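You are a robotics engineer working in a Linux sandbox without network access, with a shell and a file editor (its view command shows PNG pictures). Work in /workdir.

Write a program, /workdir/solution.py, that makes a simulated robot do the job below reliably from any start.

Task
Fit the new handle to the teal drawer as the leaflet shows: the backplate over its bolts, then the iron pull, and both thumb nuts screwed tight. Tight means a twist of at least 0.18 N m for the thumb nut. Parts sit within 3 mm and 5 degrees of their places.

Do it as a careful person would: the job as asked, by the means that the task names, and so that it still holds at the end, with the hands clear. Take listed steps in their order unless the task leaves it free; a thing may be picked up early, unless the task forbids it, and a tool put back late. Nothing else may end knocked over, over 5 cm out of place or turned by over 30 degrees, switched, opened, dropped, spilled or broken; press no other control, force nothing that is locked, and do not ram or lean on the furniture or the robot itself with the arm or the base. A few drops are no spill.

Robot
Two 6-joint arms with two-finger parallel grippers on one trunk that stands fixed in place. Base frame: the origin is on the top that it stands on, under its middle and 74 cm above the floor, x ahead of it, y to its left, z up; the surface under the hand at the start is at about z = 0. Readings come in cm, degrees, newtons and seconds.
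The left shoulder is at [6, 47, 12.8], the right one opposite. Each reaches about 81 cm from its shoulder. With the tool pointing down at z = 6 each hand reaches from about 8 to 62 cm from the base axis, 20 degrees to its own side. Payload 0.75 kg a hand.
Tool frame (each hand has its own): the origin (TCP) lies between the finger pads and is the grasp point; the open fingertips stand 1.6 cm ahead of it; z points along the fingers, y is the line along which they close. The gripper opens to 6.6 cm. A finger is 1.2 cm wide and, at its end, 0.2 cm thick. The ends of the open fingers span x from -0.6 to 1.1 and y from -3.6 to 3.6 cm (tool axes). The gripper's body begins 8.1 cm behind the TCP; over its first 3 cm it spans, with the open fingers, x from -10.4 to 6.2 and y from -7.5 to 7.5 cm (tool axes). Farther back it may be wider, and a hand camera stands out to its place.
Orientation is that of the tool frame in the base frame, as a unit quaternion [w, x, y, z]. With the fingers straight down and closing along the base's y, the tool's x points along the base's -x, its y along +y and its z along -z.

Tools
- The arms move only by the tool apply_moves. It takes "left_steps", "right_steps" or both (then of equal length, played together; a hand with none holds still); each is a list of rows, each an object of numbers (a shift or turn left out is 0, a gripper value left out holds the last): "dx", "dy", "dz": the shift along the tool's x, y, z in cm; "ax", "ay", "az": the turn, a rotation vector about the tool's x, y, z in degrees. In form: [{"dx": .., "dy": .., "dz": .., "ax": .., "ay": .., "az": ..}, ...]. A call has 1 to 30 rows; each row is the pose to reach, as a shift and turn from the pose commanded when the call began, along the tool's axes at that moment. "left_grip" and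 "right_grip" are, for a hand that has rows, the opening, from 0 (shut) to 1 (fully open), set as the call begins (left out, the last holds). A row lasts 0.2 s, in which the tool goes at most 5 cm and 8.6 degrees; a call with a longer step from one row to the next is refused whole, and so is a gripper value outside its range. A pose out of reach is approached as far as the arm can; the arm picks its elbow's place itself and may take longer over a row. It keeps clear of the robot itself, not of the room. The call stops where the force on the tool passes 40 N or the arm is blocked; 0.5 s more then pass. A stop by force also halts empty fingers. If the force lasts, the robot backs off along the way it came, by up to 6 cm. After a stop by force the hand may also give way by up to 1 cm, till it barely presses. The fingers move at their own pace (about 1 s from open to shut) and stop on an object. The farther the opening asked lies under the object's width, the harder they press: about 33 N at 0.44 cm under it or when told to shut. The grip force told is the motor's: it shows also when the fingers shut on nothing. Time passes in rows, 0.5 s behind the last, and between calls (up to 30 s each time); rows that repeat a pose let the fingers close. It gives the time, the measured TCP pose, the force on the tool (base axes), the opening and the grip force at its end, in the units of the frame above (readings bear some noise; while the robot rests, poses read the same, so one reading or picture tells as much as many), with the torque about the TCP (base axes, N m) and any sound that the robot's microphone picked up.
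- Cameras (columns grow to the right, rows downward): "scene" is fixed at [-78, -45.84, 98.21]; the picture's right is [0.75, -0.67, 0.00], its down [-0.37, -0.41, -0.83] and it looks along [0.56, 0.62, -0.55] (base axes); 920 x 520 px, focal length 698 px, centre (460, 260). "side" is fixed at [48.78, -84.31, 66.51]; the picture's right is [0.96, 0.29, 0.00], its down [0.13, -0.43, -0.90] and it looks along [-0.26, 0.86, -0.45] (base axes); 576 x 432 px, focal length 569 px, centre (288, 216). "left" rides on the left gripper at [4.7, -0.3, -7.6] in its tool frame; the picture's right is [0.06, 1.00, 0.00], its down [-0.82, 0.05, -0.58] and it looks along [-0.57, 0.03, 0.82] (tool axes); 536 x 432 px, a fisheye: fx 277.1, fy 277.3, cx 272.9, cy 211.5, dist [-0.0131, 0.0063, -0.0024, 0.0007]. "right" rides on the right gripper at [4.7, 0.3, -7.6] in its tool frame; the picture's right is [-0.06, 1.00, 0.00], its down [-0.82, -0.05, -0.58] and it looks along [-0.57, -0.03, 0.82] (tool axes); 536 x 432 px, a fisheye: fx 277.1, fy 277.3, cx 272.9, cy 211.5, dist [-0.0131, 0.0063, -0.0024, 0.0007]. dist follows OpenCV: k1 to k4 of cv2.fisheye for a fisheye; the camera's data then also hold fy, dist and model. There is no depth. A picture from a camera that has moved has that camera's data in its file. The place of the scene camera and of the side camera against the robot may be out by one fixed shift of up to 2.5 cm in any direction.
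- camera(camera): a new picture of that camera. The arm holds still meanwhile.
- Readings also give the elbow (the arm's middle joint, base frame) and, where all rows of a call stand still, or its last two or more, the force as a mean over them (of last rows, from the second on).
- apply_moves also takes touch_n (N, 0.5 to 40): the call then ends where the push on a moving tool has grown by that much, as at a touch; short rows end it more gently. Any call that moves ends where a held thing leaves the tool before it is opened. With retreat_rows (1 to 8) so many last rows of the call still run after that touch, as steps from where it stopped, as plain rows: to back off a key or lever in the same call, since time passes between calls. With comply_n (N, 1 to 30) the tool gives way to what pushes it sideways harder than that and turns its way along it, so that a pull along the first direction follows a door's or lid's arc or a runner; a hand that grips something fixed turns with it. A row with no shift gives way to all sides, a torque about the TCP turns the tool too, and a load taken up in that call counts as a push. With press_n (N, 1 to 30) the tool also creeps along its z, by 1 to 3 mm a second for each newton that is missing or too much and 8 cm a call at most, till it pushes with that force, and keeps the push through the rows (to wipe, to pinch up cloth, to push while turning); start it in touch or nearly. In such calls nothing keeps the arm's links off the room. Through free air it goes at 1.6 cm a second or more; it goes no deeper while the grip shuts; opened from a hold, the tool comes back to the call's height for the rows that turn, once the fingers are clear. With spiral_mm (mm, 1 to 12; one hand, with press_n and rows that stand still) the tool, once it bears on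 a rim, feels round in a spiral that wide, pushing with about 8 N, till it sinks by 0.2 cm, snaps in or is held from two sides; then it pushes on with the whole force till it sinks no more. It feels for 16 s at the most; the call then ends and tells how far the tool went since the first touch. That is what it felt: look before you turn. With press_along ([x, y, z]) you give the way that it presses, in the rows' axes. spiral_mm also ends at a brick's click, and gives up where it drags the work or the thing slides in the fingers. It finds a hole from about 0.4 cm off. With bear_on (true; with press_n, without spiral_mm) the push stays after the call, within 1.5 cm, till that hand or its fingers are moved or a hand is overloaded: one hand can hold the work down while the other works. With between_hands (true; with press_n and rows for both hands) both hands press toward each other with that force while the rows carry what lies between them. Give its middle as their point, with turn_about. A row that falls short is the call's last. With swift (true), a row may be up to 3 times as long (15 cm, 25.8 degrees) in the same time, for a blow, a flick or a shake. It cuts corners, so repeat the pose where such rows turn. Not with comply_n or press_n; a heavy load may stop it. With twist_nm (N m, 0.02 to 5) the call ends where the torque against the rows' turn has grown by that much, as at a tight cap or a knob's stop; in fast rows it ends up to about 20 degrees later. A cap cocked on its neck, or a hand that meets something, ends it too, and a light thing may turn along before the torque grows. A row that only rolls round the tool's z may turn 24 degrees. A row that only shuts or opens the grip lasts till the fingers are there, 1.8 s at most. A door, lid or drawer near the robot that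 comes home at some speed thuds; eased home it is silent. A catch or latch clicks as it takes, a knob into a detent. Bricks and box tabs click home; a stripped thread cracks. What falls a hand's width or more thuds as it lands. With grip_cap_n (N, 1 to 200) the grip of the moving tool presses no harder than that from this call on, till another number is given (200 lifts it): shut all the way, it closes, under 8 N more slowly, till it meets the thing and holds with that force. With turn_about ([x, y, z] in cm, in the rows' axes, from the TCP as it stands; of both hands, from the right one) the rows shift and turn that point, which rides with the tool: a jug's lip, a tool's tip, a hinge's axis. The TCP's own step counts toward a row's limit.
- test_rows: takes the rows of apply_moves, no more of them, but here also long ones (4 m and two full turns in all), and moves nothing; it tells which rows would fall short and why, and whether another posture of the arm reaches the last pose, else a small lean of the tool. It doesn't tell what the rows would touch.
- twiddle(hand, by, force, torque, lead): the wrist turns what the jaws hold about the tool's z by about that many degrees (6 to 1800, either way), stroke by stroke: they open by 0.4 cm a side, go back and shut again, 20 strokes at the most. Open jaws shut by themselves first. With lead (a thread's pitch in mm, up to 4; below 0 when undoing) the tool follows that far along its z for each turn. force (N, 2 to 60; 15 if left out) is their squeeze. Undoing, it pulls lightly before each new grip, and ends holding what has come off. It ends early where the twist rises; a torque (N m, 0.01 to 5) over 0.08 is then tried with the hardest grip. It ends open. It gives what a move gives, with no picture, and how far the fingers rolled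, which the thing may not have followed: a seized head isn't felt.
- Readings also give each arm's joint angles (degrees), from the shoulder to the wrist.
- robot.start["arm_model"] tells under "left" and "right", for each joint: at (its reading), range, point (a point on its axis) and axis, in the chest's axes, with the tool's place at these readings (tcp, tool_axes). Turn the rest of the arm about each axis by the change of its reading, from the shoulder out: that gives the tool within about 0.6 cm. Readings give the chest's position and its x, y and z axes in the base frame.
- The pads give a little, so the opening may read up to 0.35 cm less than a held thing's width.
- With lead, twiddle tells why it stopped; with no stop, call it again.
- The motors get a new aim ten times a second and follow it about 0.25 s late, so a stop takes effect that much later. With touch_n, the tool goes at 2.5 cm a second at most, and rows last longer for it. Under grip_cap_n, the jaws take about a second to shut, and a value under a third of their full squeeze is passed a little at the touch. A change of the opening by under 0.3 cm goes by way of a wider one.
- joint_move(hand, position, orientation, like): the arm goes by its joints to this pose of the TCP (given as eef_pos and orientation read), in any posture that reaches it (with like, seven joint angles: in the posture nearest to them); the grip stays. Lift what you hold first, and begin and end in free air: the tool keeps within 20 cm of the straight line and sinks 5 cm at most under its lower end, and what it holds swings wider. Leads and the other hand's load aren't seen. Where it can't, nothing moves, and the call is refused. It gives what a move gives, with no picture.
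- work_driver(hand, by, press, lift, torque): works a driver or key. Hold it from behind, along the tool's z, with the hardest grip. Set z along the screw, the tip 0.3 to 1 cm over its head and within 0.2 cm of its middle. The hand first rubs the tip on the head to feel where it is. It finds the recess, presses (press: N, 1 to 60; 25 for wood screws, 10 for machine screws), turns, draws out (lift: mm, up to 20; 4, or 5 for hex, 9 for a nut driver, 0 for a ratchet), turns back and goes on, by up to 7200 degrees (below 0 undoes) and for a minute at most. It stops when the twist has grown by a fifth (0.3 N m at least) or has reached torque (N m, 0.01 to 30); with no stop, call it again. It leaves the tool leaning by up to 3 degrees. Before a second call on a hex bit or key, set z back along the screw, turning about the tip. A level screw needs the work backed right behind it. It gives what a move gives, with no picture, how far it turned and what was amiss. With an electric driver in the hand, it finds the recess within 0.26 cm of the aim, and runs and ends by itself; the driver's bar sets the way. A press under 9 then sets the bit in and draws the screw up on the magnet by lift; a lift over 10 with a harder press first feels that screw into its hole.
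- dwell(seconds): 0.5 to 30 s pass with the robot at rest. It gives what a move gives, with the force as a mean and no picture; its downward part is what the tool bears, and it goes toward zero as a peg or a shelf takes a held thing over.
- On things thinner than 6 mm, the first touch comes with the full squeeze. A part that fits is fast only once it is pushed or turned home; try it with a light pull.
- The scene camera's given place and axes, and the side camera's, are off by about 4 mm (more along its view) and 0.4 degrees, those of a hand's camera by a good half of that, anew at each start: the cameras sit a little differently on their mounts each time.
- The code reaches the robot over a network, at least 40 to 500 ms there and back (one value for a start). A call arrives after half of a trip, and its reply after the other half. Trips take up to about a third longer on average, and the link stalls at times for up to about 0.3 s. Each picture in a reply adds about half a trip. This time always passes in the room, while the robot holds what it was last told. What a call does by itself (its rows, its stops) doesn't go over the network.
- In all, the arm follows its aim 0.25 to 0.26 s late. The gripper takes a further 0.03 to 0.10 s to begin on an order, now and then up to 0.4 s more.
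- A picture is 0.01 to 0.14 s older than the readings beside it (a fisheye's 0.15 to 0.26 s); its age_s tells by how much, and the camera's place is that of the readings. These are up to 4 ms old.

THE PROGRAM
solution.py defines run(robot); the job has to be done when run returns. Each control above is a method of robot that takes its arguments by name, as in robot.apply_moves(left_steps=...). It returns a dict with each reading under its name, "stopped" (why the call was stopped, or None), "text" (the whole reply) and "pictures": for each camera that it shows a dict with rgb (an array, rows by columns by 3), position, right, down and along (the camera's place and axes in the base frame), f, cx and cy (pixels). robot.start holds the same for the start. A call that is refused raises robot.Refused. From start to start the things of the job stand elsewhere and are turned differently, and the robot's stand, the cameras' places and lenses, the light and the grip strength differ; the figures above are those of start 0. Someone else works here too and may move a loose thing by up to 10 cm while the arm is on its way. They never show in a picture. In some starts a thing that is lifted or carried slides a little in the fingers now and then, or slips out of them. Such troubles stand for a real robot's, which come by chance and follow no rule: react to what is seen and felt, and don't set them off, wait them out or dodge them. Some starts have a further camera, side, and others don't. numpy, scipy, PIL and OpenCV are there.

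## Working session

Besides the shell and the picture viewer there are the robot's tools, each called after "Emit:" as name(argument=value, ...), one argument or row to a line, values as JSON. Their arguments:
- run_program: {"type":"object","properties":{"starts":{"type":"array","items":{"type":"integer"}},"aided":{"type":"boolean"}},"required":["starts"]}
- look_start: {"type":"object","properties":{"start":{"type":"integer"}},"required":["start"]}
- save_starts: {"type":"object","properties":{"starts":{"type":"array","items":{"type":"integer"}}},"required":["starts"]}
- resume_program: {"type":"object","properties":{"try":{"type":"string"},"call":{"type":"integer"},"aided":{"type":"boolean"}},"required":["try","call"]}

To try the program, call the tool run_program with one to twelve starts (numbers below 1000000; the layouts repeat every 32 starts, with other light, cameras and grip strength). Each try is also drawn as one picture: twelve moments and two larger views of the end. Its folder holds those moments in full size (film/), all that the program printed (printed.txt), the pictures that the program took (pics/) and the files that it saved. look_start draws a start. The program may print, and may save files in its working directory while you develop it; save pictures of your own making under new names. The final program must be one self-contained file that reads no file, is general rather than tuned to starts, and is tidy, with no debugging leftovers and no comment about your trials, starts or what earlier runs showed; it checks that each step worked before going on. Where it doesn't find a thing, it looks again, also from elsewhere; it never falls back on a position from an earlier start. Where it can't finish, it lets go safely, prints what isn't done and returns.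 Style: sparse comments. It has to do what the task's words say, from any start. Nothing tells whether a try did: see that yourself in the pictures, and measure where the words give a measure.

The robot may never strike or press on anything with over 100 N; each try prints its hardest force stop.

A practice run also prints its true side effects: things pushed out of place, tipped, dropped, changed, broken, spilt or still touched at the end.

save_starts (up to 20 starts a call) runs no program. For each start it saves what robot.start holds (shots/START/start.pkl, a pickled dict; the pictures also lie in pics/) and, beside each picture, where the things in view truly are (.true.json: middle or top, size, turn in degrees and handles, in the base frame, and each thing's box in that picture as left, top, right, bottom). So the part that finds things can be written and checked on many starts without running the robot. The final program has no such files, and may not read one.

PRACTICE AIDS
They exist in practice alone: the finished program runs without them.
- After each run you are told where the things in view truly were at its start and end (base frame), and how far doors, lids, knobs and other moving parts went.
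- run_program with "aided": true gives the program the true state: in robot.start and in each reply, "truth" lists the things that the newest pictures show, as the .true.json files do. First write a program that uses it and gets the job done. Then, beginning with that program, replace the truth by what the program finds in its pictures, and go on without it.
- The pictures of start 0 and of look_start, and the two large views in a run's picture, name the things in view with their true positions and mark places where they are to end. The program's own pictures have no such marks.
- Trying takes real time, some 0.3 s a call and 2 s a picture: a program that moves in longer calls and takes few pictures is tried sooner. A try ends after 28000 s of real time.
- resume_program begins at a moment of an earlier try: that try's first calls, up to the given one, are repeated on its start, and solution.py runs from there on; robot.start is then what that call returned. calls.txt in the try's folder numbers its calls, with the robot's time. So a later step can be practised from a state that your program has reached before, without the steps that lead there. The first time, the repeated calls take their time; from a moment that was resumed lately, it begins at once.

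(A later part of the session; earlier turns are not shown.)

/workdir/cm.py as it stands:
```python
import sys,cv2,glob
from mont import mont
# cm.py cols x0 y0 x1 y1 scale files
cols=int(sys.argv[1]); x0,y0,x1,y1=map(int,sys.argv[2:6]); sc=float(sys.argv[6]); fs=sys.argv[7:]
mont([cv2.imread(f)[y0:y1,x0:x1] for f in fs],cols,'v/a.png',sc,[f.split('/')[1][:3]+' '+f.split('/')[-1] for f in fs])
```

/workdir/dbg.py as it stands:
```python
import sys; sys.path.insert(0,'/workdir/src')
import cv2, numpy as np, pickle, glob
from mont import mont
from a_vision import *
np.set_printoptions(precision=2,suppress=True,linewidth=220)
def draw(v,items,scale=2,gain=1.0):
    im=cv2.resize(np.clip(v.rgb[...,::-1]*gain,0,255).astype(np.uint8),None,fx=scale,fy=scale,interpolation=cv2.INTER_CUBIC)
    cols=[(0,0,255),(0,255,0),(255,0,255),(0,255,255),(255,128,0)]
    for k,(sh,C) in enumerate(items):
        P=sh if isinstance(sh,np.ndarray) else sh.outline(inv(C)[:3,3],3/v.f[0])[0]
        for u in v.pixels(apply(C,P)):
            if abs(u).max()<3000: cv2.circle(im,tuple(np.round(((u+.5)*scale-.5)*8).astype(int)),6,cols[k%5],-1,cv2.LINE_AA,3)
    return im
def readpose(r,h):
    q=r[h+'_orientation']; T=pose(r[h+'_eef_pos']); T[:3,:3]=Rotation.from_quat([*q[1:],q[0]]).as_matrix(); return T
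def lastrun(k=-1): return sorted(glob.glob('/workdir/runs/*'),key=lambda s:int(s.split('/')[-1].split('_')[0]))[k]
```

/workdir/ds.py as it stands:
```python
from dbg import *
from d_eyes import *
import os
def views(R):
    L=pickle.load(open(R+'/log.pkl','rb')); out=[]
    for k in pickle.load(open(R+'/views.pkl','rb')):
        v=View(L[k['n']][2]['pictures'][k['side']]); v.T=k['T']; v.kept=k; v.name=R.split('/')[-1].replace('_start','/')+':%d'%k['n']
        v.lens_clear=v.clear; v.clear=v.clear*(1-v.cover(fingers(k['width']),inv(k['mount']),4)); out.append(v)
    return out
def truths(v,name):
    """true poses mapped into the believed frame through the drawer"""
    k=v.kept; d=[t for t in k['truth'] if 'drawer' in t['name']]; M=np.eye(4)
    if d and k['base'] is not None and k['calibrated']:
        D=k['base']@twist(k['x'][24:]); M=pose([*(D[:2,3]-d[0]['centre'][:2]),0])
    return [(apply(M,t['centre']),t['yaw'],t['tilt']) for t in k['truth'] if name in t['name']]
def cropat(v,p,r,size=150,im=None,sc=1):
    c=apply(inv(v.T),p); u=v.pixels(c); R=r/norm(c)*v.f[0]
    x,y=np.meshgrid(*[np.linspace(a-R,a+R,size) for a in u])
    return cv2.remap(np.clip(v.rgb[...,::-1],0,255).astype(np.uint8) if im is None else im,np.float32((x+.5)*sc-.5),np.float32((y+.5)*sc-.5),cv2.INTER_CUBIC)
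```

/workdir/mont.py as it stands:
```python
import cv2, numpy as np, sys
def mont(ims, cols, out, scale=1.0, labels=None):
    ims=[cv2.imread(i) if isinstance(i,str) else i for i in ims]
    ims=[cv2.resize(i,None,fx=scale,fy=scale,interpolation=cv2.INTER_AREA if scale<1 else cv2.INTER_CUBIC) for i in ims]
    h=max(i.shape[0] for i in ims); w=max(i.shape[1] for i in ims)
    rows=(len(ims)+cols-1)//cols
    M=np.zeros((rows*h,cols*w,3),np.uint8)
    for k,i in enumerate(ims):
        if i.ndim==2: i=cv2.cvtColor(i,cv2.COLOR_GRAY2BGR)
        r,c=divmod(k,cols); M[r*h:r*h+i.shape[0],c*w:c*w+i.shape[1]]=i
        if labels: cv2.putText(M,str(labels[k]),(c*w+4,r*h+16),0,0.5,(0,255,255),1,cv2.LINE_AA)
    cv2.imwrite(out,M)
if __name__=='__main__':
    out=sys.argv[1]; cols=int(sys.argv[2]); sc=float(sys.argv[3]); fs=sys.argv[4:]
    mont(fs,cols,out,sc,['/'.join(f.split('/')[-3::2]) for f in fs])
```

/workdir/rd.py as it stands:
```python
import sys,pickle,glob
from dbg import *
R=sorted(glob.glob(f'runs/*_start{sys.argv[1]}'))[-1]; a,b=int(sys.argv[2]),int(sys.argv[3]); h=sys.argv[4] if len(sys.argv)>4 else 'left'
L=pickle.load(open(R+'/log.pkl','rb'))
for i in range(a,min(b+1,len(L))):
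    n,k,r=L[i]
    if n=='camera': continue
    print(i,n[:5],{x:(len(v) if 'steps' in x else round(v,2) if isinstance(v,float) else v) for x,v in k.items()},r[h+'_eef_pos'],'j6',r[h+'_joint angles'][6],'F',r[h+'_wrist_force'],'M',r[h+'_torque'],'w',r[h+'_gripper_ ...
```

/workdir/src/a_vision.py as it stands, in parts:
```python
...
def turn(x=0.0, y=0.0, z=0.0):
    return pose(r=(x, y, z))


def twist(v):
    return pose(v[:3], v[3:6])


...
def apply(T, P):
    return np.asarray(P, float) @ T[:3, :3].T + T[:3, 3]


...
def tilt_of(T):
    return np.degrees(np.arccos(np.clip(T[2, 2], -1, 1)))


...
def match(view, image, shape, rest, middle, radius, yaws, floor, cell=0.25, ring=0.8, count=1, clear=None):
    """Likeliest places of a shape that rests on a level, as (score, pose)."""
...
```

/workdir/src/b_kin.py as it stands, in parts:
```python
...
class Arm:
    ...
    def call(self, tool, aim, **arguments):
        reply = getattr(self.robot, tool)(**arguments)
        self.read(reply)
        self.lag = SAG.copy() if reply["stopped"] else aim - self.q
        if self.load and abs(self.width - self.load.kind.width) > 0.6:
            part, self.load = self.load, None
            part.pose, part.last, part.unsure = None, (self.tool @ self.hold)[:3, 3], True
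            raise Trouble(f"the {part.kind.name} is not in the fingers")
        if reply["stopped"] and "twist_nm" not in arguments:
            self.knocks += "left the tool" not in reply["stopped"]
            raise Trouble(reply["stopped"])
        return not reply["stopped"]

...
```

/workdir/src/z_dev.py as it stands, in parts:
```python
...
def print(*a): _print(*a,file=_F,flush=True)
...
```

Emit:
run_program(
  starts=[32,35,38,42,54,59],
  aided=true,
)

```text
start 32: the program ran to its end; ended at 1435 s after 504 calls; force stops 0; side effects: none; picture: runs/031_start32/film.png
truly, at the start (base frame, cm): painted drawer middle [19.6, 13.5, 8.5], turned 73.0 degrees; enamel backplate middle [24.9, 40.4, 1.6], turned 16.0 degrees; iron pull middle [37.6, 21.6, 2.0], turned 75.0 degrees; thumb nut middle [27.6, -17.7, 0.8], turned -36.0 degrees; thumb nut middle [41.9, -0.5, 0.8], turned 10.0 degrees; wooden rest middle [24.9, 40.4, 0.7], turned -74.0 degrees; covered button middle [31.7, -32.3, 2.1], turned 90.0 degrees; covered button middle [26.1, -32.3, 2.1], turned 90.0 degrees; padded ottoman lid middle [34.5, -60.0, 2.5], turned -90.0 degrees; covered button middle [37.3, -32.3, 2.1], turned 90.0 degrees; covered button middle [31.7, -26.7, 2.1], turned 90.0 degrees; button block middle [34.5, -29.5, 1.1], turned -90.0 degrees; covered button middle [26.1, -26.7, 2.1], turned 90.0 degrees; covered button middle [37.3, -26.7, 2.1], turned 90.0 degrees; covered button middle [42.9, -26.7, 2.1], turned 90.0 degrees; leaflet middle [61.9, -60.0, 13.3], turned -90.0 degrees
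truly, at the end (base frame, cm): painted drawer middle [19.6, 13.5, 8.5], turned 73.0 degrees; enamel backplate middle [19.5, 13.4, 15.2], turned -107.0 degrees; iron pull middle [33.3, 19.7, 0.9], turned -99.0 degrees; thumb nut middle [27.6, -17.7, 0.8], turned -36.0 degrees; thumb nut middle [41.9, -0.5, 0.8], turned 10.0 degrees; wooden rest middle [24.9, 40.4, 0.7], turned -74.0 degrees; covered button middle [26.1, -32.3, 2.1], turned 90.0 degrees; covered button middle [31.7, -32.3, 2.1], turned 90.0 degrees; covered button middle [37.3, -32.3, 2.1], turned 90.0 degrees; padded ottoman lid middle [34.5, -60.0, 2.5], turned -90.0 degrees; covered button middle [26.1, -26.7, 2.1], turned 90.0 degrees; covered button middle [31.7, -26.7, 2.1], turned 90.0 degrees; button block middle [34.5, -29.5, 1.1], turned -90.0 degrees; covered button middle [37.3, -26.7, 2.1], turned 90.0 degrees; covered button middle [42.9, -26.7, 2.1], turned 90.0 degrees

start 35: the program ran to its end; ended at 665 s after 388 calls; force stops 1, the hardest at 52 N; side effects: none; picture: runs/031_start35/film.png
truly, at the start (base frame, cm): painted drawer middle [32.0, 10.3, 8.5], turned -163.0 degrees; enamel backplate middle [34.0, 27.0, 1.6], turned -3.0 degrees; iron pull middle [29.9, 40.3, 2.0], turned 2.0 degrees; thumb nut middle [26.0, -25.2, 0.8], turned -58.0 degrees; thumb nut middle [30.4, -14.0, 0.8], turned -103.0 degrees; wooden rest middle [34.0, 27.0, 0.7], turned -93.0 degrees; covered button middle [31.7, -42.3, 2.1], turned 90.0 degrees; covered button middle [26.1, -42.3, 2.1], turned 90.0 degrees; covered button middle [37.3, -42.3, 2.1], turned 90.0 degrees; covered button middle [31.7, -36.7, 2.1], turned 90.0 degrees; covered button middle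 [26.1, -36.7, 2.1], turned 90.0 degrees; covered button middle [37.3, -36.7, 2.1], turned 90.0 degrees; button block middle [34.5, -39.5, 1.1], turned -90.0 degrees; covered button middle [42.9, -36.7, 2.1], turned 90.0 degrees; padded ottoman lid middle [34.5, -70.0, 2.5], turned -90.0 degrees; leaflet middle [61.1, -3.8, 13.3], turned -91.0 degrees
truly, at the end (base frame, cm): painted drawer middle [32.0, 10.3, 8.5], turned -163.0 degrees; enamel backplate middle [31.9, 10.3, 15.2], turned 17.0 degrees; iron pull middle [32.0, 10.3, 17.4], turned -163.0 degrees; thumb nut middle [24.3, 7.9, 17.3], turned 30.0 degrees; thumb nut middle [39.6, 12.7, 17.3], turned -62.0 degrees; covered button middle [26.1, -42.3, 2.1], turned 90.0 degrees; covered button middle [31.7, -42.3, 2.1], turned 90.0 degrees; covered button middle [26.1, -36.7, 2.1], turned 90.0 degrees; covered button middle [31.7, -36.7, 2.1], turned 90.0 degrees; covered button middle [37.3, -42.3, 2.1], turned 90.0 degrees; covered button middle [37.3, -36.7, 2.1], turned 90.0 degrees; button block middle [34.5, -39.5, 1.1], turned -90.0 degrees; covered button middle [42.9, -36.7, 2.1], turned 90.0 degrees; wooden rest middle [35.4, 26.2, 0.7], turned -92.0 degrees; padded ottoman lid middle [34.5, -70.0, 2.5], turned -90.0 degrees

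start 38: the program ran to its end; ended at 603 s after 348 calls; force stops 0; side effects: none; picture: runs/031_start38/film.png
truly, at the start (base frame, cm): painted drawer middle [31.0, 4.6, 8.5], turned -169.0 degrees; enamel backplate middle [28.8, 22.2, 1.6], turned -19.0 degrees; iron pull middle [35.5, 44.4, 2.0], turned -71.0 degrees; thumb nut middle [36.7, -11.8, 0.8], turned -29.0 degrees; thumb nut middle [9.2, -19.6, 0.8], turned 12.0 degrees; wooden rest middle [28.8, 22.2, 0.7], turned -109.0 degrees; covered button middle [26.1, -31.7, 2.1], turned 90.0 degrees; covered button middle [31.7, -31.7, 2.1], turned 90.0 degrees; leaflet middle [60.2, -5.7, 13.3], turned -88.0 degrees; covered button middle [37.3, -31.7, 2.1], turned 90.0 degrees; covered button middle [42.9, -31.7, 2.1], turned 90.0 degrees; button block middle [34.5, -34.5, 1.1], turned -90.0 degrees; covered button middle [26.1, -37.3, 2.1], turned 90.0 degrees; covered button middle [31.7, -37.3, 2.1], turned 90.0 degrees; covered button middle [37.3, -37.3, 2.1], turned 90.0 degrees
truly, at the end (base frame, cm): painted drawer middle [31.0, 4.6, 8.5], turned -169.0 degrees; enamel backplate middle [31.0, 4.6, 15.2], turned 11.0 degrees; iron pull middle [31.0, 4.6, 17.4], turned -169.0 degrees; thumb nut middle [23.1, 3.0, 17.3], turned -86.0 degrees; thumb nut middle [38.8, 6.2, 17.3], turned -67.0 degrees; covered button middle [26.1, -37.3, 2.1], turned 90.0 degrees; covered button middle [31.7, -37.3, 2.1], turned 90.0 degrees; covered button middle [26.1, -31.7, 2.1], turned 90.0 degrees; covered button middle [37.3, -37.3, 2.1], turned 90.0 degrees; covered button middle [31.7, -31.7, 2.1], turned 90.0 degrees; button block middle [34.5, -34.5, 1.1], turned -90.0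 degrees; covered button middle [37.3, -31.7, 2.1], turned 90.0 degrees; covered button middle [42.9, -31.7, 2.1], turned 90.0 degrees; padded ottoman lid middle [34.5, -65.0, 2.5], turned -90.0 degrees; wooden rest middle [28.8, 22.2, 0.7], turned -109.0 degrees

start 42: the program ran to its end; ended at 601 s after 355 calls; force stops 0; side effects: none; picture: runs/031_start42/film.png
truly, at the start (base frame, cm): painted drawer middle [25.0, 10.9, 8.5], turned -170.0 degrees; enamel backplate middle [22.0, 25.5, 1.6], turned 0.0 degrees; iron pull middle [25.3, 39.2, 2.0], turned 69.0 degrees; thumb nut middle [35.0, -7.0, 0.8], turned -169.0 degrees; thumb nut middle [27.4, -10.9, 0.8], turned 147.0 degrees; covered button middle [31.7, -42.3, 2.1], turned 90.0 degrees; covered button middle [26.1, -42.3, 2.1], turned 90.0 degrees; covered button middle [37.3, -42.3, 2.1], turned 90.0 degrees; covered button middle [31.7, -36.7, 2.1], turned 90.0 degrees; covered button middle [26.1, -36.7, 2.1], turned 90.0 degrees; covered button middle [37.3, -36.7, 2.1], turned 90.0 degrees; button block middle [34.5, -39.5, 1.1], turned -90.0 degrees; covered button middle [42.9, -36.7, 2.1], turned 90.0 degrees; wooden rest middle [22.0, 25.5, 0.7], turned -90.0 degrees; padded ottoman lid middle [34.5, -70.0, 2.5], turned -90.0 degrees
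truly, at the end (base frame, cm): painted drawer middle [25.0, 10.9, 8.5], turned -170.0 degrees; enamel backplate middle [25.1, 10.8, 15.2], turned -170.0 degrees; iron pull middle [25.0, 10.9, 17.4], turned 10.0 degrees; thumb nut middle [32.9, 12.2, 17.3], turned 163.0 degrees; thumb nut middle [17.1, 9.5, 17.3], turned -73.0 degrees; covered button middle [26.1, -42.3, 2.1], turned 90.0 degrees; covered button middle [31.7, -42.3, 2.1], turned 90.0 degrees; covered button middle [26.1, -36.7, 2.1], turned 90.0 degrees; covered button middle [31.7, -36.7, 2.1], turned 90.0 degrees; covered button middle [37.3, -42.3, 2.1], turned 90.0 degrees; covered button middle [37.3, -36.7, 2.1], turned 90.0 degrees; button block middle [34.5, -39.5, 1.1], turned -90.0 degrees; covered button middle [42.9, -36.7, 2.1], turned 90.0 degrees; wooden rest middle [21.8, 24.4, 0.7], turned -97.0 degrees; padded ottoman lid middle [34.5, -70.0, 2.5], turned -90.0 degrees

start 54: the program ran to its end; ended at 559 s after 321 calls; force stops 0; side effects: none; picture: runs/031_start54/film.png
truly, at the start (base frame, cm): painted drawer middle [33.1, 16.6, 8.5], turned -76.0 degrees; enamel backplate middle [42.9, 43.1, 1.6], turned -2.0 degrees; iron pull middle [15.6, 31.6, 2.0], turned -70.0 degrees; thumb nut middle [10.0, 4.3, 0.8], turned -49.0 degrees; thumb nut middle [16.6, 10.1, 0.8], turned -172.0 degrees; padded ottoman lid middle [34.5, -50.0, 2.5], turned -90.0 degrees; wooden rest middle [42.9, 43.1, 0.7], turned -92.0 degrees; covered button middle [31.7, -22.3, 2.1], turned 90.0 degrees; covered button middle [26.1, -22.3, 2.1], turned 90.0 degrees; covered button middle [37.3, -22.3, 2.1], turned 90.0 degrees; leaflet middle [61.9, -50.0, 13.3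], turned -90.0 degrees; button block middle [34.5, -19.5, 1.1], turned -90.0 degrees; covered button middle [31.7, -16.7, 2.1], turned 90.0 degrees; covered button middle [26.1, -16.7, 2.1], turned 90.0 degrees; covered button middle [37.3, -16.7, 2.1], turned 90.0 degrees; covered button middle [42.9, -16.7, 2.1], turned 90.0 degrees
truly, at the end (base frame, cm): painted drawer middle [33.1, 16.6, 8.5], turned -76.0 degrees; enamel backplate middle [33.2, 16.7, 15.2], turned -76.0 degrees; iron pull middle [33.0, 16.6, 17.4], turned -76.0 degrees; thumb nut middle [35.1, 8.8, 17.3], turned 89.0 degrees; thumb nut middle [31.2, 24.3, 17.3], turned -179.0 degrees; padded ottoman lid middle [34.5, -50.0, 2.5], turned -90.0 degrees; wooden rest middle [42.9, 43.1, 0.7], turned -92.0 degrees; covered button middle [26.1, -22.3, 2.1], turned 90.0 degrees; covered button middle [31.7, -22.3, 2.1], turned 90.0 degrees; covered button middle [37.3, -22.3, 2.1], turned 90.0 degrees; button block middle [34.5, -19.5, 1.1], turned -90.0 degrees; covered button middle [26.1, -16.7, 2.1], turned 90.0 degrees; leaflet middle [61.9, -50.0, 13.3], turned -90.0 degrees; covered button middle [31.7, -16.7, 2.1], turned 90.0 degrees; covered button middle [37.3, -16.7, 2.1], turned 90.0 degrees; covered button middle [42.9, -16.7, 2.1], turned 90.0 degrees

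start 59: the program ran to its end; ended at 773 s after 423 calls; force stops 0; side effects: none; picture: runs/031_start59/film.png
truly, at the start (base frame, cm): painted drawer middle [26.7, 11.7, 8.5], turned 4.0 degrees; enamel backplate middle [33.6, 48.9, 1.6], turned 23.0 degrees; iron pull middle [24.6, 23.4, 2.0], turned -175.0 degrees; thumb nut middle [42.6, 29.3, 0.8], turned -78.0 degrees; thumb nut middle [39.5, -4.8, 0.8], turned 51.0 degrees; padded ottoman lid middle [34.5, -50.0, 2.5], turned -90.0 degrees; wooden rest middle [33.6, 48.9, 0.7], turned -67.0 degrees; covered button middle [31.7, -22.3, 2.1], turned 90.0 degrees; covered button middle [26.1, -22.3, 2.1], turned 90.0 degrees; covered button middle [37.3, -22.3, 2.1], turned 90.0 degrees; leaflet middle [61.9, -50.0, 13.3], turned -90.0 degrees; button block middle [34.5, -19.5, 1.1], turned -90.0 degrees; covered button middle [31.7, -16.7, 2.1], turned 90.0 degrees; covered button middle [26.1, -16.7, 2.1], turned 90.0 degrees; covered button middle [37.3, -16.7, 2.1], turned 90.0 degrees; covered button middle [42.9, -16.7, 2.1], turned 90.0 degrees
truly, at the end (base frame, cm): painted drawer middle [26.7, 11.7, 8.5], turned 4.0 degrees; enamel backplate middle [26.8, 11.8, 15.2], turned 4.0 degrees; iron pull middle [26.7, 11.6, 17.4], turned -176.0 degrees; thumb nut middle [18.7, 11.1, 17.3], turned 32.0 degrees; thumb nut middle [34.7, 12.3, 17.3], turned -115.0 degrees; padded ottoman lid middle [34.5, -50.0, 2.5], turned -90.0 degrees; wooden rest middle [33.6, 48.9, 0.7], turned -67.0 degrees; covered button middle [26.3, -22.2, 2.1], turned 90.0 degrees; covered button middle [31.9, -22.2, 2.1], turned 90.0 degrees; covered button middle [37.5, -22.1, 2.1], turned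 90.0 degrees; button block middle [34.7, -19.3, 1.1], turned -90.0 degrees; covered button middle [26.3, -16.6, 2.1], turned 90.0 degrees; leaflet middle [61.9, -50.0, 13.3], turned -90.0 degrees; covered button middle [31.9, -16.6, 2.1], turned 90.0 degrees; covered button middle [37.5, -16.5, 2.1], turned 90.0 degrees; covered button middle [43.1, -16.5, 2.1], turned 90.0 degrees
```

```bash
cd /workdir; for s in 32 35 38 42 54 59; do echo "== $s"; grep -E "\^\^\^|Stopped|  ! .*force| drag|CRASH|Error" runs/031_start$s/notes.txt | grep -v "left the tool" | sed 's/the //; s/thumb //; s/is not in the fingers/LOST/' | cut -c1-125 | awk 'NR<=16'; done
```

```text
== 32
55 ^^^ pull LOST [([33.3, 19.7, 0.9], -99.0, 99)]
63 drag -26.74 [ 3.5  -6.06  0.  ]
72 ^^^ pull is not where it was [([33.3, 19.7, 0.9], -99.0, 99)]
83 drag -26.88 [ 3.5  -6.06  0.  ]
92 ^^^ pull is not where it was [([33.3, 19.7, 0.9], -99.0, 99)]
153 ^^^ pull is not where it was [([33.3, 19.7, 0.9], -99.0, 99)]
163 ^^^ pull is not where it was [([33.3, 19.7, 0.9], -99.0, 99)]
214 ^^^ pull is not where it was [([33.3, 19.7, 0.9], -99.0, 99)]
265 ^^^ pull is not where it was [([33.3, 19.7, 0.9], -99.0, 99)]
316 ^^^ pull is not where it was [([33.3, 19.7, 0.9], -99.0, 99)]
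367 ^^^ pull is not where it was [([33.3, 19.7, 0.9], -99.0, 99)]
418 ^^^ pull is not where it was [([33.3, 19.7, 0.9], -99.0, 99)]
Stopped: pull is not to be seen.
== 35
24 ^^^ backplate LOST [([33.6, 27.2, 1.6], -3.0, 0)]
69 ^^^ pull LOST [([27.2, 34.8, 0.9], 62.0, 99)]
110 ^^^ pull LOST [([11.0, 21.9, 0.9], 2.0, 99)]
127   ! apply_moves stopped in row 1 (left hand): force on the tool passed its limit at 52 N (the readings are from after the
127 ^^^ stopped in row 1 (left hand): force on the tool passed i [([11.1, 22.1, 1.0], 2.0, 100)]
152 ^^^ pull LOST [([38.8, 49.7, 0.9], -33.0, 92)]
225 ^^^ nut LOST [([26.0, -25.2, 0.8], -58.0, 0), ([30.4, -12.9, 0.8], -116.0, 0)]
243 ^^^ nut LOST [([26.0, -25.2, 0.8], -58.0, 0), ([31.0, -12.3, 0.8], -110.0, 0)]
265 ^^^ nut LOST [([26.0, -25.2, 0.8], -58.0, 0), ([31.4, -4.3, 0.8], -161.0, 0)]
322 ^^^ nut LOST [([25.4, -15.8, 0.8], -102.0, 0), ([39.6, 12.7, 17.3], -62.0, 0)]
342 ^^^ nut LOST [([25.0, -10.0, 0.8], -46.0, 0), ([39.6, 12.7, 17.3], -62.0, 0)]
== 38
55 ^^^ pull LOST [([26.1, 42.2, 0.9], 75.0, 99)]
136 ^^^ nut LOST [([37.9, -10.7, 0.8], -13.0, 0), ([9.2, -19.6, 0.8], 12.0, 0)]
155 ^^^ nut LOST [([38.1, -9.2, 1.1], 1.0, 43), ([9.2, -19.6, 0.8], 12.0, 0)]
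168 ^^^ nut has moved [([38.1, -9.2, 1.1], 1.0, 43), ([9.2, -19.6, 0.8], 12.0, 0)]
242 ^^^ nut LOST [([23.1, 3.0, 17.3], -86.0, 0), ([12.5, -14.1, 0.8], 76.0, 0)]
266 ^^^ nut LOST [([23.1, 3.0, 17.3], -86.0, 0), ([17.8, -16.5, 0.8], -140.0, 180)]
278 ^^^ nut has moved [([23.1, 3.0, 17.3], -86.0, 0), ([17.8, -16.5, 0.8], -140.0, 180)]
== 42
62 ^^^ pull LOST [([25.2, 30.9, 0.9], -26.0, 99)]
134 ^^^ nut LOST [([35.0, -1.4, 0.8], 123.0, 180), ([27.4, -10.9, 0.8], 147.0, 0)]
208 ^^^ nut LOST [([20.7, -9.1, 0.8], -7.0, 0), ([27.4, -10.9, 0.8], 147.0, 0)]
263 ^^^ nut LOST [([32.9, 12.2, 17.3], 163.0, 0), ([32.4, -7.7, 0.8], 159.0, 180)]
316 ^^^ nut LOST [([32.9, 12.2, 17.3], 163.0, 0), ([31.2, 27.6, 0.8], 70.0, 0)]
== 54
57 ^^^ pull LOST [([16.4, 23.8, 0.9], -95.0, 99)]
158 ^^^ nut LOST [([10.0, 4.3, 0.8], -49.0, 0), ([22.9, 9.0, 0.8], 75.0, 0)]
210 ^^^ nut LOST [([18.8, 4.3, 0.8], -89.0, 0), ([31.2, 24.3, 17.3], -179.0, 0)]
229 ^^^ nut LOST [([20.8, 4.0, 1.3], -160.0, 90), ([31.2, 24.3, 17.3], -179.0, 0)]
257 ^^^ nut LOST [([21.4, 2.1, 1.3], -164.0, 90), ([31.2, 24.3, 17.3], -179.0, 0)]
== 59
28 ^^^ backplate LOST [([35.4, 29.7, 1.2], -19.0, 7)]
107 ^^^ nut LOST [([42.7, 27.7, 0.8], -22.0, 0), ([39.5, -4.8, 0.8], 51.0, 0)]
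127 ^^^ nut LOST [([41.9, 23.5, 0.8], -108.0, 0), ([39.5, -4.8, 0.8], 51.0, 0)]
179 ^^^ nut LOST [([18.7, 11.1, 17.3], 32.0, 0), ([44.0, -5.2, 0.8], -79.0, 180)]
207 ^^^ nut has moved [([18.7, 11.1, 17.3], 32.0, 0), ([44.0, -5.2, 0.8], -79.0, 180)]
215 ^^^ nut has moved [([18.7, 11.1, 17.3], 32.0, 0), ([44.0, -5.2, 0.8], -79.0, 180)]
222 ^^^ nut has moved [([18.7, 11.1, 17.3], 32.0, 0), ([44.0, -5.2, 0.8], -79.0, 180)]
231 ^^^ nut has moved [([18.7, 11.1, 17.3], 32.0, 0), ([44.0, -5.2, 0.8], -79.0, 180)]
234 ^^^ nut has moved [([18.7, 11.1, 17.3], 32.0, 0), ([44.0, -5.2, 0.8], -79.0, 180)]
241 ^^^ nut has moved [([18.7, 11.1, 17.3], 32.0, 0), ([44.0, -5.2, 0.8], -79.0, 180)]
247 ^^^ nut has moved [([18.7, 11.1, 17.3], 32.0, 0), ([44.0, -5.2, 0.8], -79.0, 180)]
254 ^^^ nut has moved [([18.7, 11.1, 17.3], 32.0, 0), ([44.0, -5.2, 0.8], -79.0, 180)]
261 ^^^ nut has moved [([18.7, 11.1, 17.3], 32.0, 0), ([44.0, -5.2, 0.8], -79.0, 180)]
268 ^^^ nut has moved [([18.7, 11.1, 17.3], 32.0, 0), ([44.0, -5.2, 0.8], -79.0, 180)]
306 ^^^ nut has moved [([18.7, 11.1, 17.3], 32.0, 0), ([19.2, -10.0, 1.3], -68.0, 90)]
322 ^^^ nut has moved [([18.7, 11.1, 17.3], 32.0, 0), ([19.2, -10.0, 1.3], -68.0, 90)]
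```

```bash
cd /workdir && sed -n '/^63 drag/,/^72 ^^^/p' runs/031_start32/notes.txt | cut -c1-150; echo; grep -vE "cand|on bolt|drawer|Trying|held|holes" runs/031_start35/notes.txt | sed -n '/^69 ^^^/,/^200/p' | cut -c1-150 | head -60; python3 rd.py 35 123 128 left;  python3 cm.py 3 0 0 804 648 .7 runs/031_start32/d066*part* runs/031_start32/d069*part* runs/031_start32/d072*part*
```

```text
63 drag -26.74 [ 3.5  -6.06  0.  ]
63 plan pull left [ 35.95  19.39   1.26  71.67 -82.02 -69.89] [  0.11   2.68   2.28 -96.49  83.09  39.88] 3
66  part pull 0.79 [-0.05 -0.    0.   -0.02 -0.04  0.05]
69  part pull 0.61 [ 0.03 -0.02 -0.06  0.04  0.16 -0.01]
69   cand pull 0.65 0.6 [ 36.01  19.38   1.28  71.75 -81.82 -69.82]
72  part pull 0.25 [-0.06 -0.   -0.03 -0.    0.08 -0.01]
72   cand pull 0.46 0.24 [ 36.05  19.44   1.29  71.83 -81.66 -69.74]
Trying again: the pull is not where it was
72 ^^^ the pull is not where it was [([33.3, 19.7, 0.9], -99.0, 99)]

69 ^^^ the pull is not in the fingers [([27.2, 34.8, 0.9], 62.0, 99)]
75  part pull 0.9 [-0.02 -0.01  0.01  0.17  0.01 -0.  ]
75 plan pull left [ 28.57  34.29   1.25  59.02 -97.4  -82.8 ] [  -0.44    0.88    3.06   11.64 -129.64 -110.72] 3.6
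78  part pull 0.89 [-0.02  0.03 -0.06  0.02  0.27 -0.01]
81  part pull 0.82 [-0.04  0.02  0.   -0.05 -0.01 -0.1 ]
84  part pull 0.7 [ 0.03  0.    0.03 -0.01  0.09 -0.34]
85 grasped 1.41 [ -0.5   -3.16  -0.52 -11.97 129.41 110.52]
85 way out [0.27 0.56 2.93]
86 site False
94  part pull 0.29 [ 0.3   0.01 -0.9  -1.06 -0.33 -2.62]
97  part pull 0.88 [-0.02 -0.05  0.03  0.39  0.09  0.03]
97 plan pull left [  9.88  18.8    1.19   2.47 136.64 115.26] [  -0.55    1.36    3.42   13.72 -111.49 -130.54] 2.1
100  part pull 0.78 [-0.02  0.07 -0.01 -0.12 -0.18  0.03]
103  part pull 0.81 [ 0.02  0.08  0.05 -0.2   0.07 -0.17]
106  part pull 0.66 [ 0.02 -0.02  0.02 -0.12 -0.09 -0.21]
108 grasped 1.42 [ -0.06  -3.16  -1.84 -14.65 111.68 130.3 ]
108 way out [0.65 0.89 2.79]
109 site False
110 ^^^ the pull is not in the fingers [([11.0, 21.9, 0.9], 2.0, 99)]
117  part pull 0.76 [-0.01  0.05  0.02 -0.06 -0.24  0.07]
117 plan pull left [  10.96   20.04    1.27    2.39 -136.05 -115.74] [ -0.25   1.23   3.4    0.   116.9  136.87] 2.1
120  part pull 0.78 [ 0.01  0.01 -0.02 -0.08 -0.21 -0.03]
123  part pull 0.64 [ 0.02  0.01  0.04 -0.1   0.08 -0.22]
126  part pull 0.67 [-0.   -0.05  0.05 -0.19  0.45 -0.42]
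127   ! apply_moves stopped in row 1 (left hand): the force on the tool passed its limit at 52 N (the readings are from after the stop); the commanded
127 ^^^ stopped in row 1 (left hand): the force on the tool passed i [([11.1, 22.1, 1.0], 2.0, 100)]
127 site False
136  part pull 0.01 [-0.19  0.16  0.   -0.   -0.   -0.18]
139  part pull 0.86 [ 0.   -0.11 -0.13  0.28 -0.02  0.05]
139 plan pull left [  10.98   20.31    1.2     3.19 -135.64 -115.4 ] [ -0.25   1.3    3.41   0.   116.9  136.87] 2.1
142  part pull 0.72 [-0.01 -0.   -0.04 -0.07 -0.17 -0.01]
145  part pull 0.65 [ 0.02  0.05  0.06 -0.13  0.02 -0.21]
148  part pull 0.63 [-0.01 -0.01  0.05 -0.14  0.34 -0.35]
149 grasped 1.41 [ -0.    -3.16  -1.74  -1.5  116.92 136.39]
149 way out [-0.04  0.92  2.86]
150 site False
152 ^^^ the pull is not in the fingers [([38.8, 49.7, 0.9], -33.0, 92)]
158  part pull 0.92 [-0.03 -0.29  0.05 -9.6  -0.32  0.61]
158 plan pull left [ 39.34  51.8    0.97  86.64 -25.35 -24.69] [  0.25   1.12   3.75 -64.    -0.     0.  ] 2.6
161  part pull 0.98 [-0.1   0.02  0.06 -0.1   0.19  0.19]
164  part pull 0.93 [-0.01 -0.01  0.01 -0.01 -0.01  0.23]
167  part pull 0.92 [-0.01 -0.04 -0.02  0.07 -0.11  0.26]
168 grasped 1.41 [-0.21  2.87 -2.66 63.82 -0.19  0.14]
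168 way out [-0.71 -1.07  2.71]
169 site False
178  part pull 0.99 [-0.02  0.37  0.13  0.02  0.13  0.72]
178 plan pull left [ 13.75  25.73   0.13  -0.15   0.1  135.72] [ -0.25   0.     3.56   0.    -0.   180.  ] 3.6
181  part pull 0.95 [-0.07 -0.01 -0.02  0.01  0.01  0.11]
184  part pull 0.93 [ 0.05 -0.01 -0.04  0.03  0.02 -0.03]
187  part pull 0.85 [ 0.01 -0.02 -0.03  0.07  0.24 -0.11]
188 grasped 1.35 [  -0.21   -0.02   -3.64    1.01   -0.62 -179.79]
188 way out [ 0.   -0.02  3.  ]
189 site [  31.96   10.74   15.35    0.      0.   -162.29]
204  part pull 0.96 [-0.02  0.05  0.05 -0.05  0.09 -0.03]
204   seat? [ 0.05 -0.04  0.09  0.05 -0.04  0.05] 0.14
204   seat? [ 0.05 -0.04  0.09  0.05 -0.04  0.05] 0.14
The pull is fitted.
204 plan thumb nut right [ 31.28 -13.7   -0.    -0.01   0.    -0.  ] [  0.26   0.45   1.6  -12.56  21.75  59.09] 4.4
212 calibrated right [ 0.92  0.33  0.   -1.92  0.53 -0.35  0.16  0.06  0.19 -0.12 -0.05  0.15] [31.48 10.44 14.95 -0.    0.   17.18]
215  hole 0.61
124 apply {'left_steps': 7} [10.81, 23.06, 2.13] j6 67.8 F [-1.7, 8.0, 19.6] M [0.57, 0.09, -0.14] w 2.18 1.8
125 dwell {'seconds': 0.5} [10.81, 23.06, 2.12] j6 67.8 F [-0.8, 8.4, 21.5] M [0.63, 0.1, -0.1] w 2.17 1.7
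127 apply {'grip_cap_n': 200, 'left_steps': 3, 'left_grip': 0.0} [10.87, 23.13, 2.04] j6 66.7 F [0.0, -4.5, -0.5] M [-0.14, -0.01, 0.06] w 1.41 32.9
128 apply {'left_steps': 19} [29.24, 38.62, 32.37] j6 2.7 F [0.7, -1.1, -4.1] M [-0.14, 0.04, -0.13] w 1.53 0.0
```

View /workdir/v/a.png

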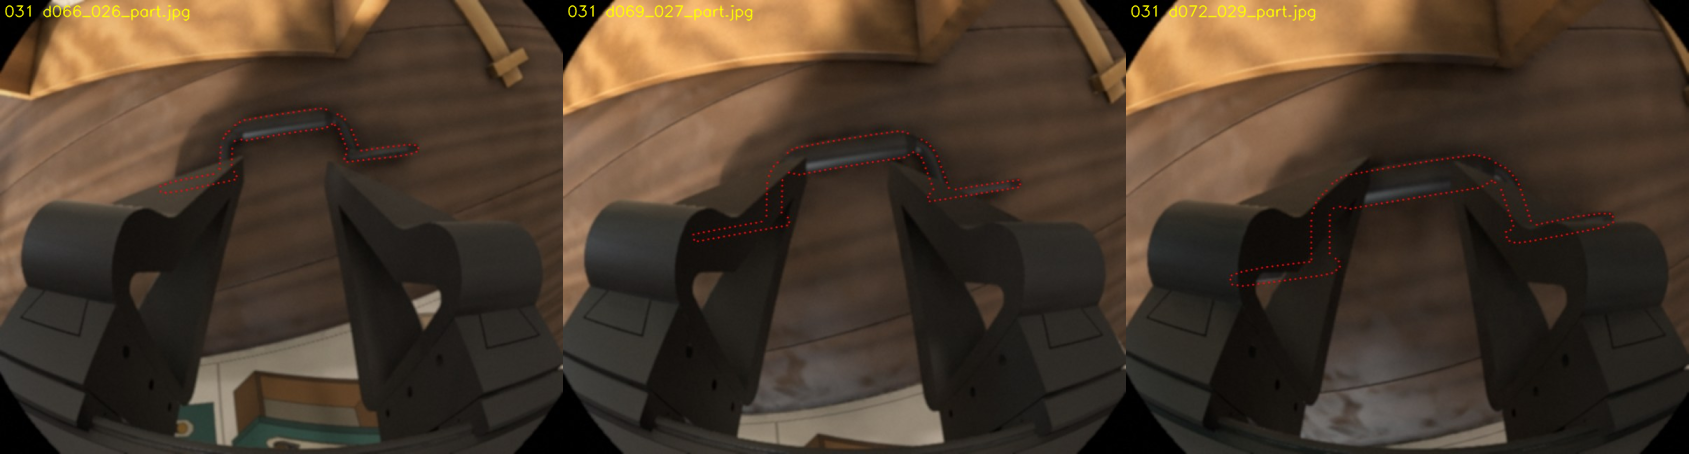

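```bash
cd /workdir && cat > t54.py <<'E'
from t20 import *
import re
from c_room import *
for R in sorted(glob.glob(sys.argv[1])):
    L=pickle.load(open(R+'/log.pkl','rb')); K=pickle.load(open(R+'/views.pkl','rb'))
    for l in open(R+'/notes.txt'):
        m=re.match(r'(\d+) grasped ([\d.]+) \[(.*)\]',l)
        if m and abs(float(m[2])-float(sys.argv[2]))<.5:
            n=int(m[1]); k=[k for k in K if k['n']<=n][-1]; s=k['side']; H=turn(y=180)@twist(np.array(m[3].split(),float)); T=readpose(L[n-1][2] if s+'_eef_pos' in L[n-1][2] else L[n-2][2],s)
            b=L[n-1][2] if s+'_wrist_force' in L[n-1][2] else L[n-2][2]
            print(R[-7:],n,m[2],'spine',apply(H,(0,0,float(sys.argv[3]))),'lean',round(180-tilt_of(T)),'tilt',round(tilt_of(T@H)),T[:3,3],'F',b[s+'_wrist_force'],L[n][2][s+'_wrist_force'],'lift w',L[n+1][2][s+'_gripper_width'],L[n+2][2][s+'_gripper_width'])
E
python3 t54.py 'runs/031*' 1.4 3.2
```

```text
start32 50 1.22 spine [ 0.37 -0.    0.32] lean 2 tilt 2 [37.71 21.51  3.71] F [0.4, -1.1, 3.2] [3.1, -1.7, 1.8] lift w 1.22 1.22
start35 66 1.38 spine [0.31 0.01 0.43] lean 3 tilt 3 [30.1  40.03  3.85] F [0.8, 0.2, 3.3] [2.7, -0.5, 4.6] lift w 1.38 1.38
start35 85 1.41 spine [0.39 0.   1.01] lean 13 tilt 101 [26.57 35.59  1.91] F [0.2, 0.4, 3.8] [1.2, -0.2, 6.0] lift w 1.41 1.42
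start35 108 1.42 spine [0.19 0.   1.36] lean 23 tilt 101 [10.57 21.79  2.28] F [1.2, -4.7, -4.3] [3.3, -5.4, -0.5] lift w 1.48 0.0
start35 149 1.41 spine [0.03 0.   1.25] lean 19 tilt 100 [10.72 23.39  2.17] F [0.8, -0.2, 4.3] [1.4, 1.3, 7.1] lift w 1.41 1.41
start35 168 1.41 spine [ 0.21 -0.    1.25] lean 24 tilt 88 [37.55 47.99  2.02] F [-0.8, -0.4, 2.9] [-5.1, 0.6, 2.8] lift w 1.42 1.41
start35 188 1.35 spine [0.25 0.   0.44] lean 2 tilt 2 [13.63 24.97  3.81] F [-0.4, -0.4, 4.7] [1.2, -2.7, 3.8] lift w 1.35 1.16
start38 51 1.34 spine [0.23 0.   0.45] lean 3 tilt 3 [35.53 44.14  3.71] F [0.6, -0.1, 4.1] [-0.2, -0.1, 4.9] lift w 1.34 1.34
start38 71 1.41 spine [ 0.22 -0.    1.27] lean 16 tilt 97 [27.78 41.51  1.76] F [1.3, 0.2, 3.8] [3.2, -0.5, 6.2] lift w 1.41 1.41
start38 94 1.38 spine [0.3  0.   0.36] lean 3 tilt 3 [40.71 36.74  3.75] F [1.4, -0.2, 3.6] [-0.8, -0.4, 5.2] lift w 1.38 1.38
start42 58 1.3 spine [ 0.26 -0.    0.2 ] lean 12 tilt 2 [25.43 39.18  3.53] F [5.9, -2.6, -2.3] [5.0, -2.8, -0.5] lift w 1.3 1.22
start42 80 1.4 spine [-1.27 -0.    1.18] lean 18 tilt 99 [24.64 33.06  1.88] F [2.6, 0.8, 9.3] [3.9, 0.7, 9.3] lift w 1.4 1.4
start42 103 1.37 spine [ 0.19 -0.    0.31] lean 1 tilt 2 [37.2  36.94  3.74] F [1.9, -0.2, 4.1] [2.7, -0.5, 4.3] lift w 1.37 1.37
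start54 53 1.41 spine [ 0.23 -0.    0.27] lean 29 tilt 3 [16.33 31.08  3.9 ] F [-0.6, -1.5, 4.1] [-1.3, 1.5, 7.2] lift w 1.41 1.41
start54 75 1.41 spine [1.58 0.   1.75] lean 26 tilt 100 [18.   21.53  1.91] F [1.8, -3.6, -3.3] [2.2, -6.3, 0.4] lift w 1.41 1.41
start54 99 1.41 spine [0.28 0.   1.17] lean 17 tilt 98 [18.69 -1.7   1.9 ] F [5.4, -14.4, 0.2] [3.7, -14.9, 1.3] lift w 1.41 1.41
start54 122 1.39 spine [ 0.26 -0.    0.32] lean 2 tilt 2 [10.22 17.91  3.78] F [1.1, -0.5, 3.4] [-1.1, 0.0, 6.5] lift w 1.39 1.39
start59 73 1.19 spine [ 0.21 -0.    0.21] lean 27 tilt 4 [24.64 23.56  3.7 ] F [2.8, -1.8, -1.1] [0.2, -1.7, 0.1] lift w 1.19 1.19
```

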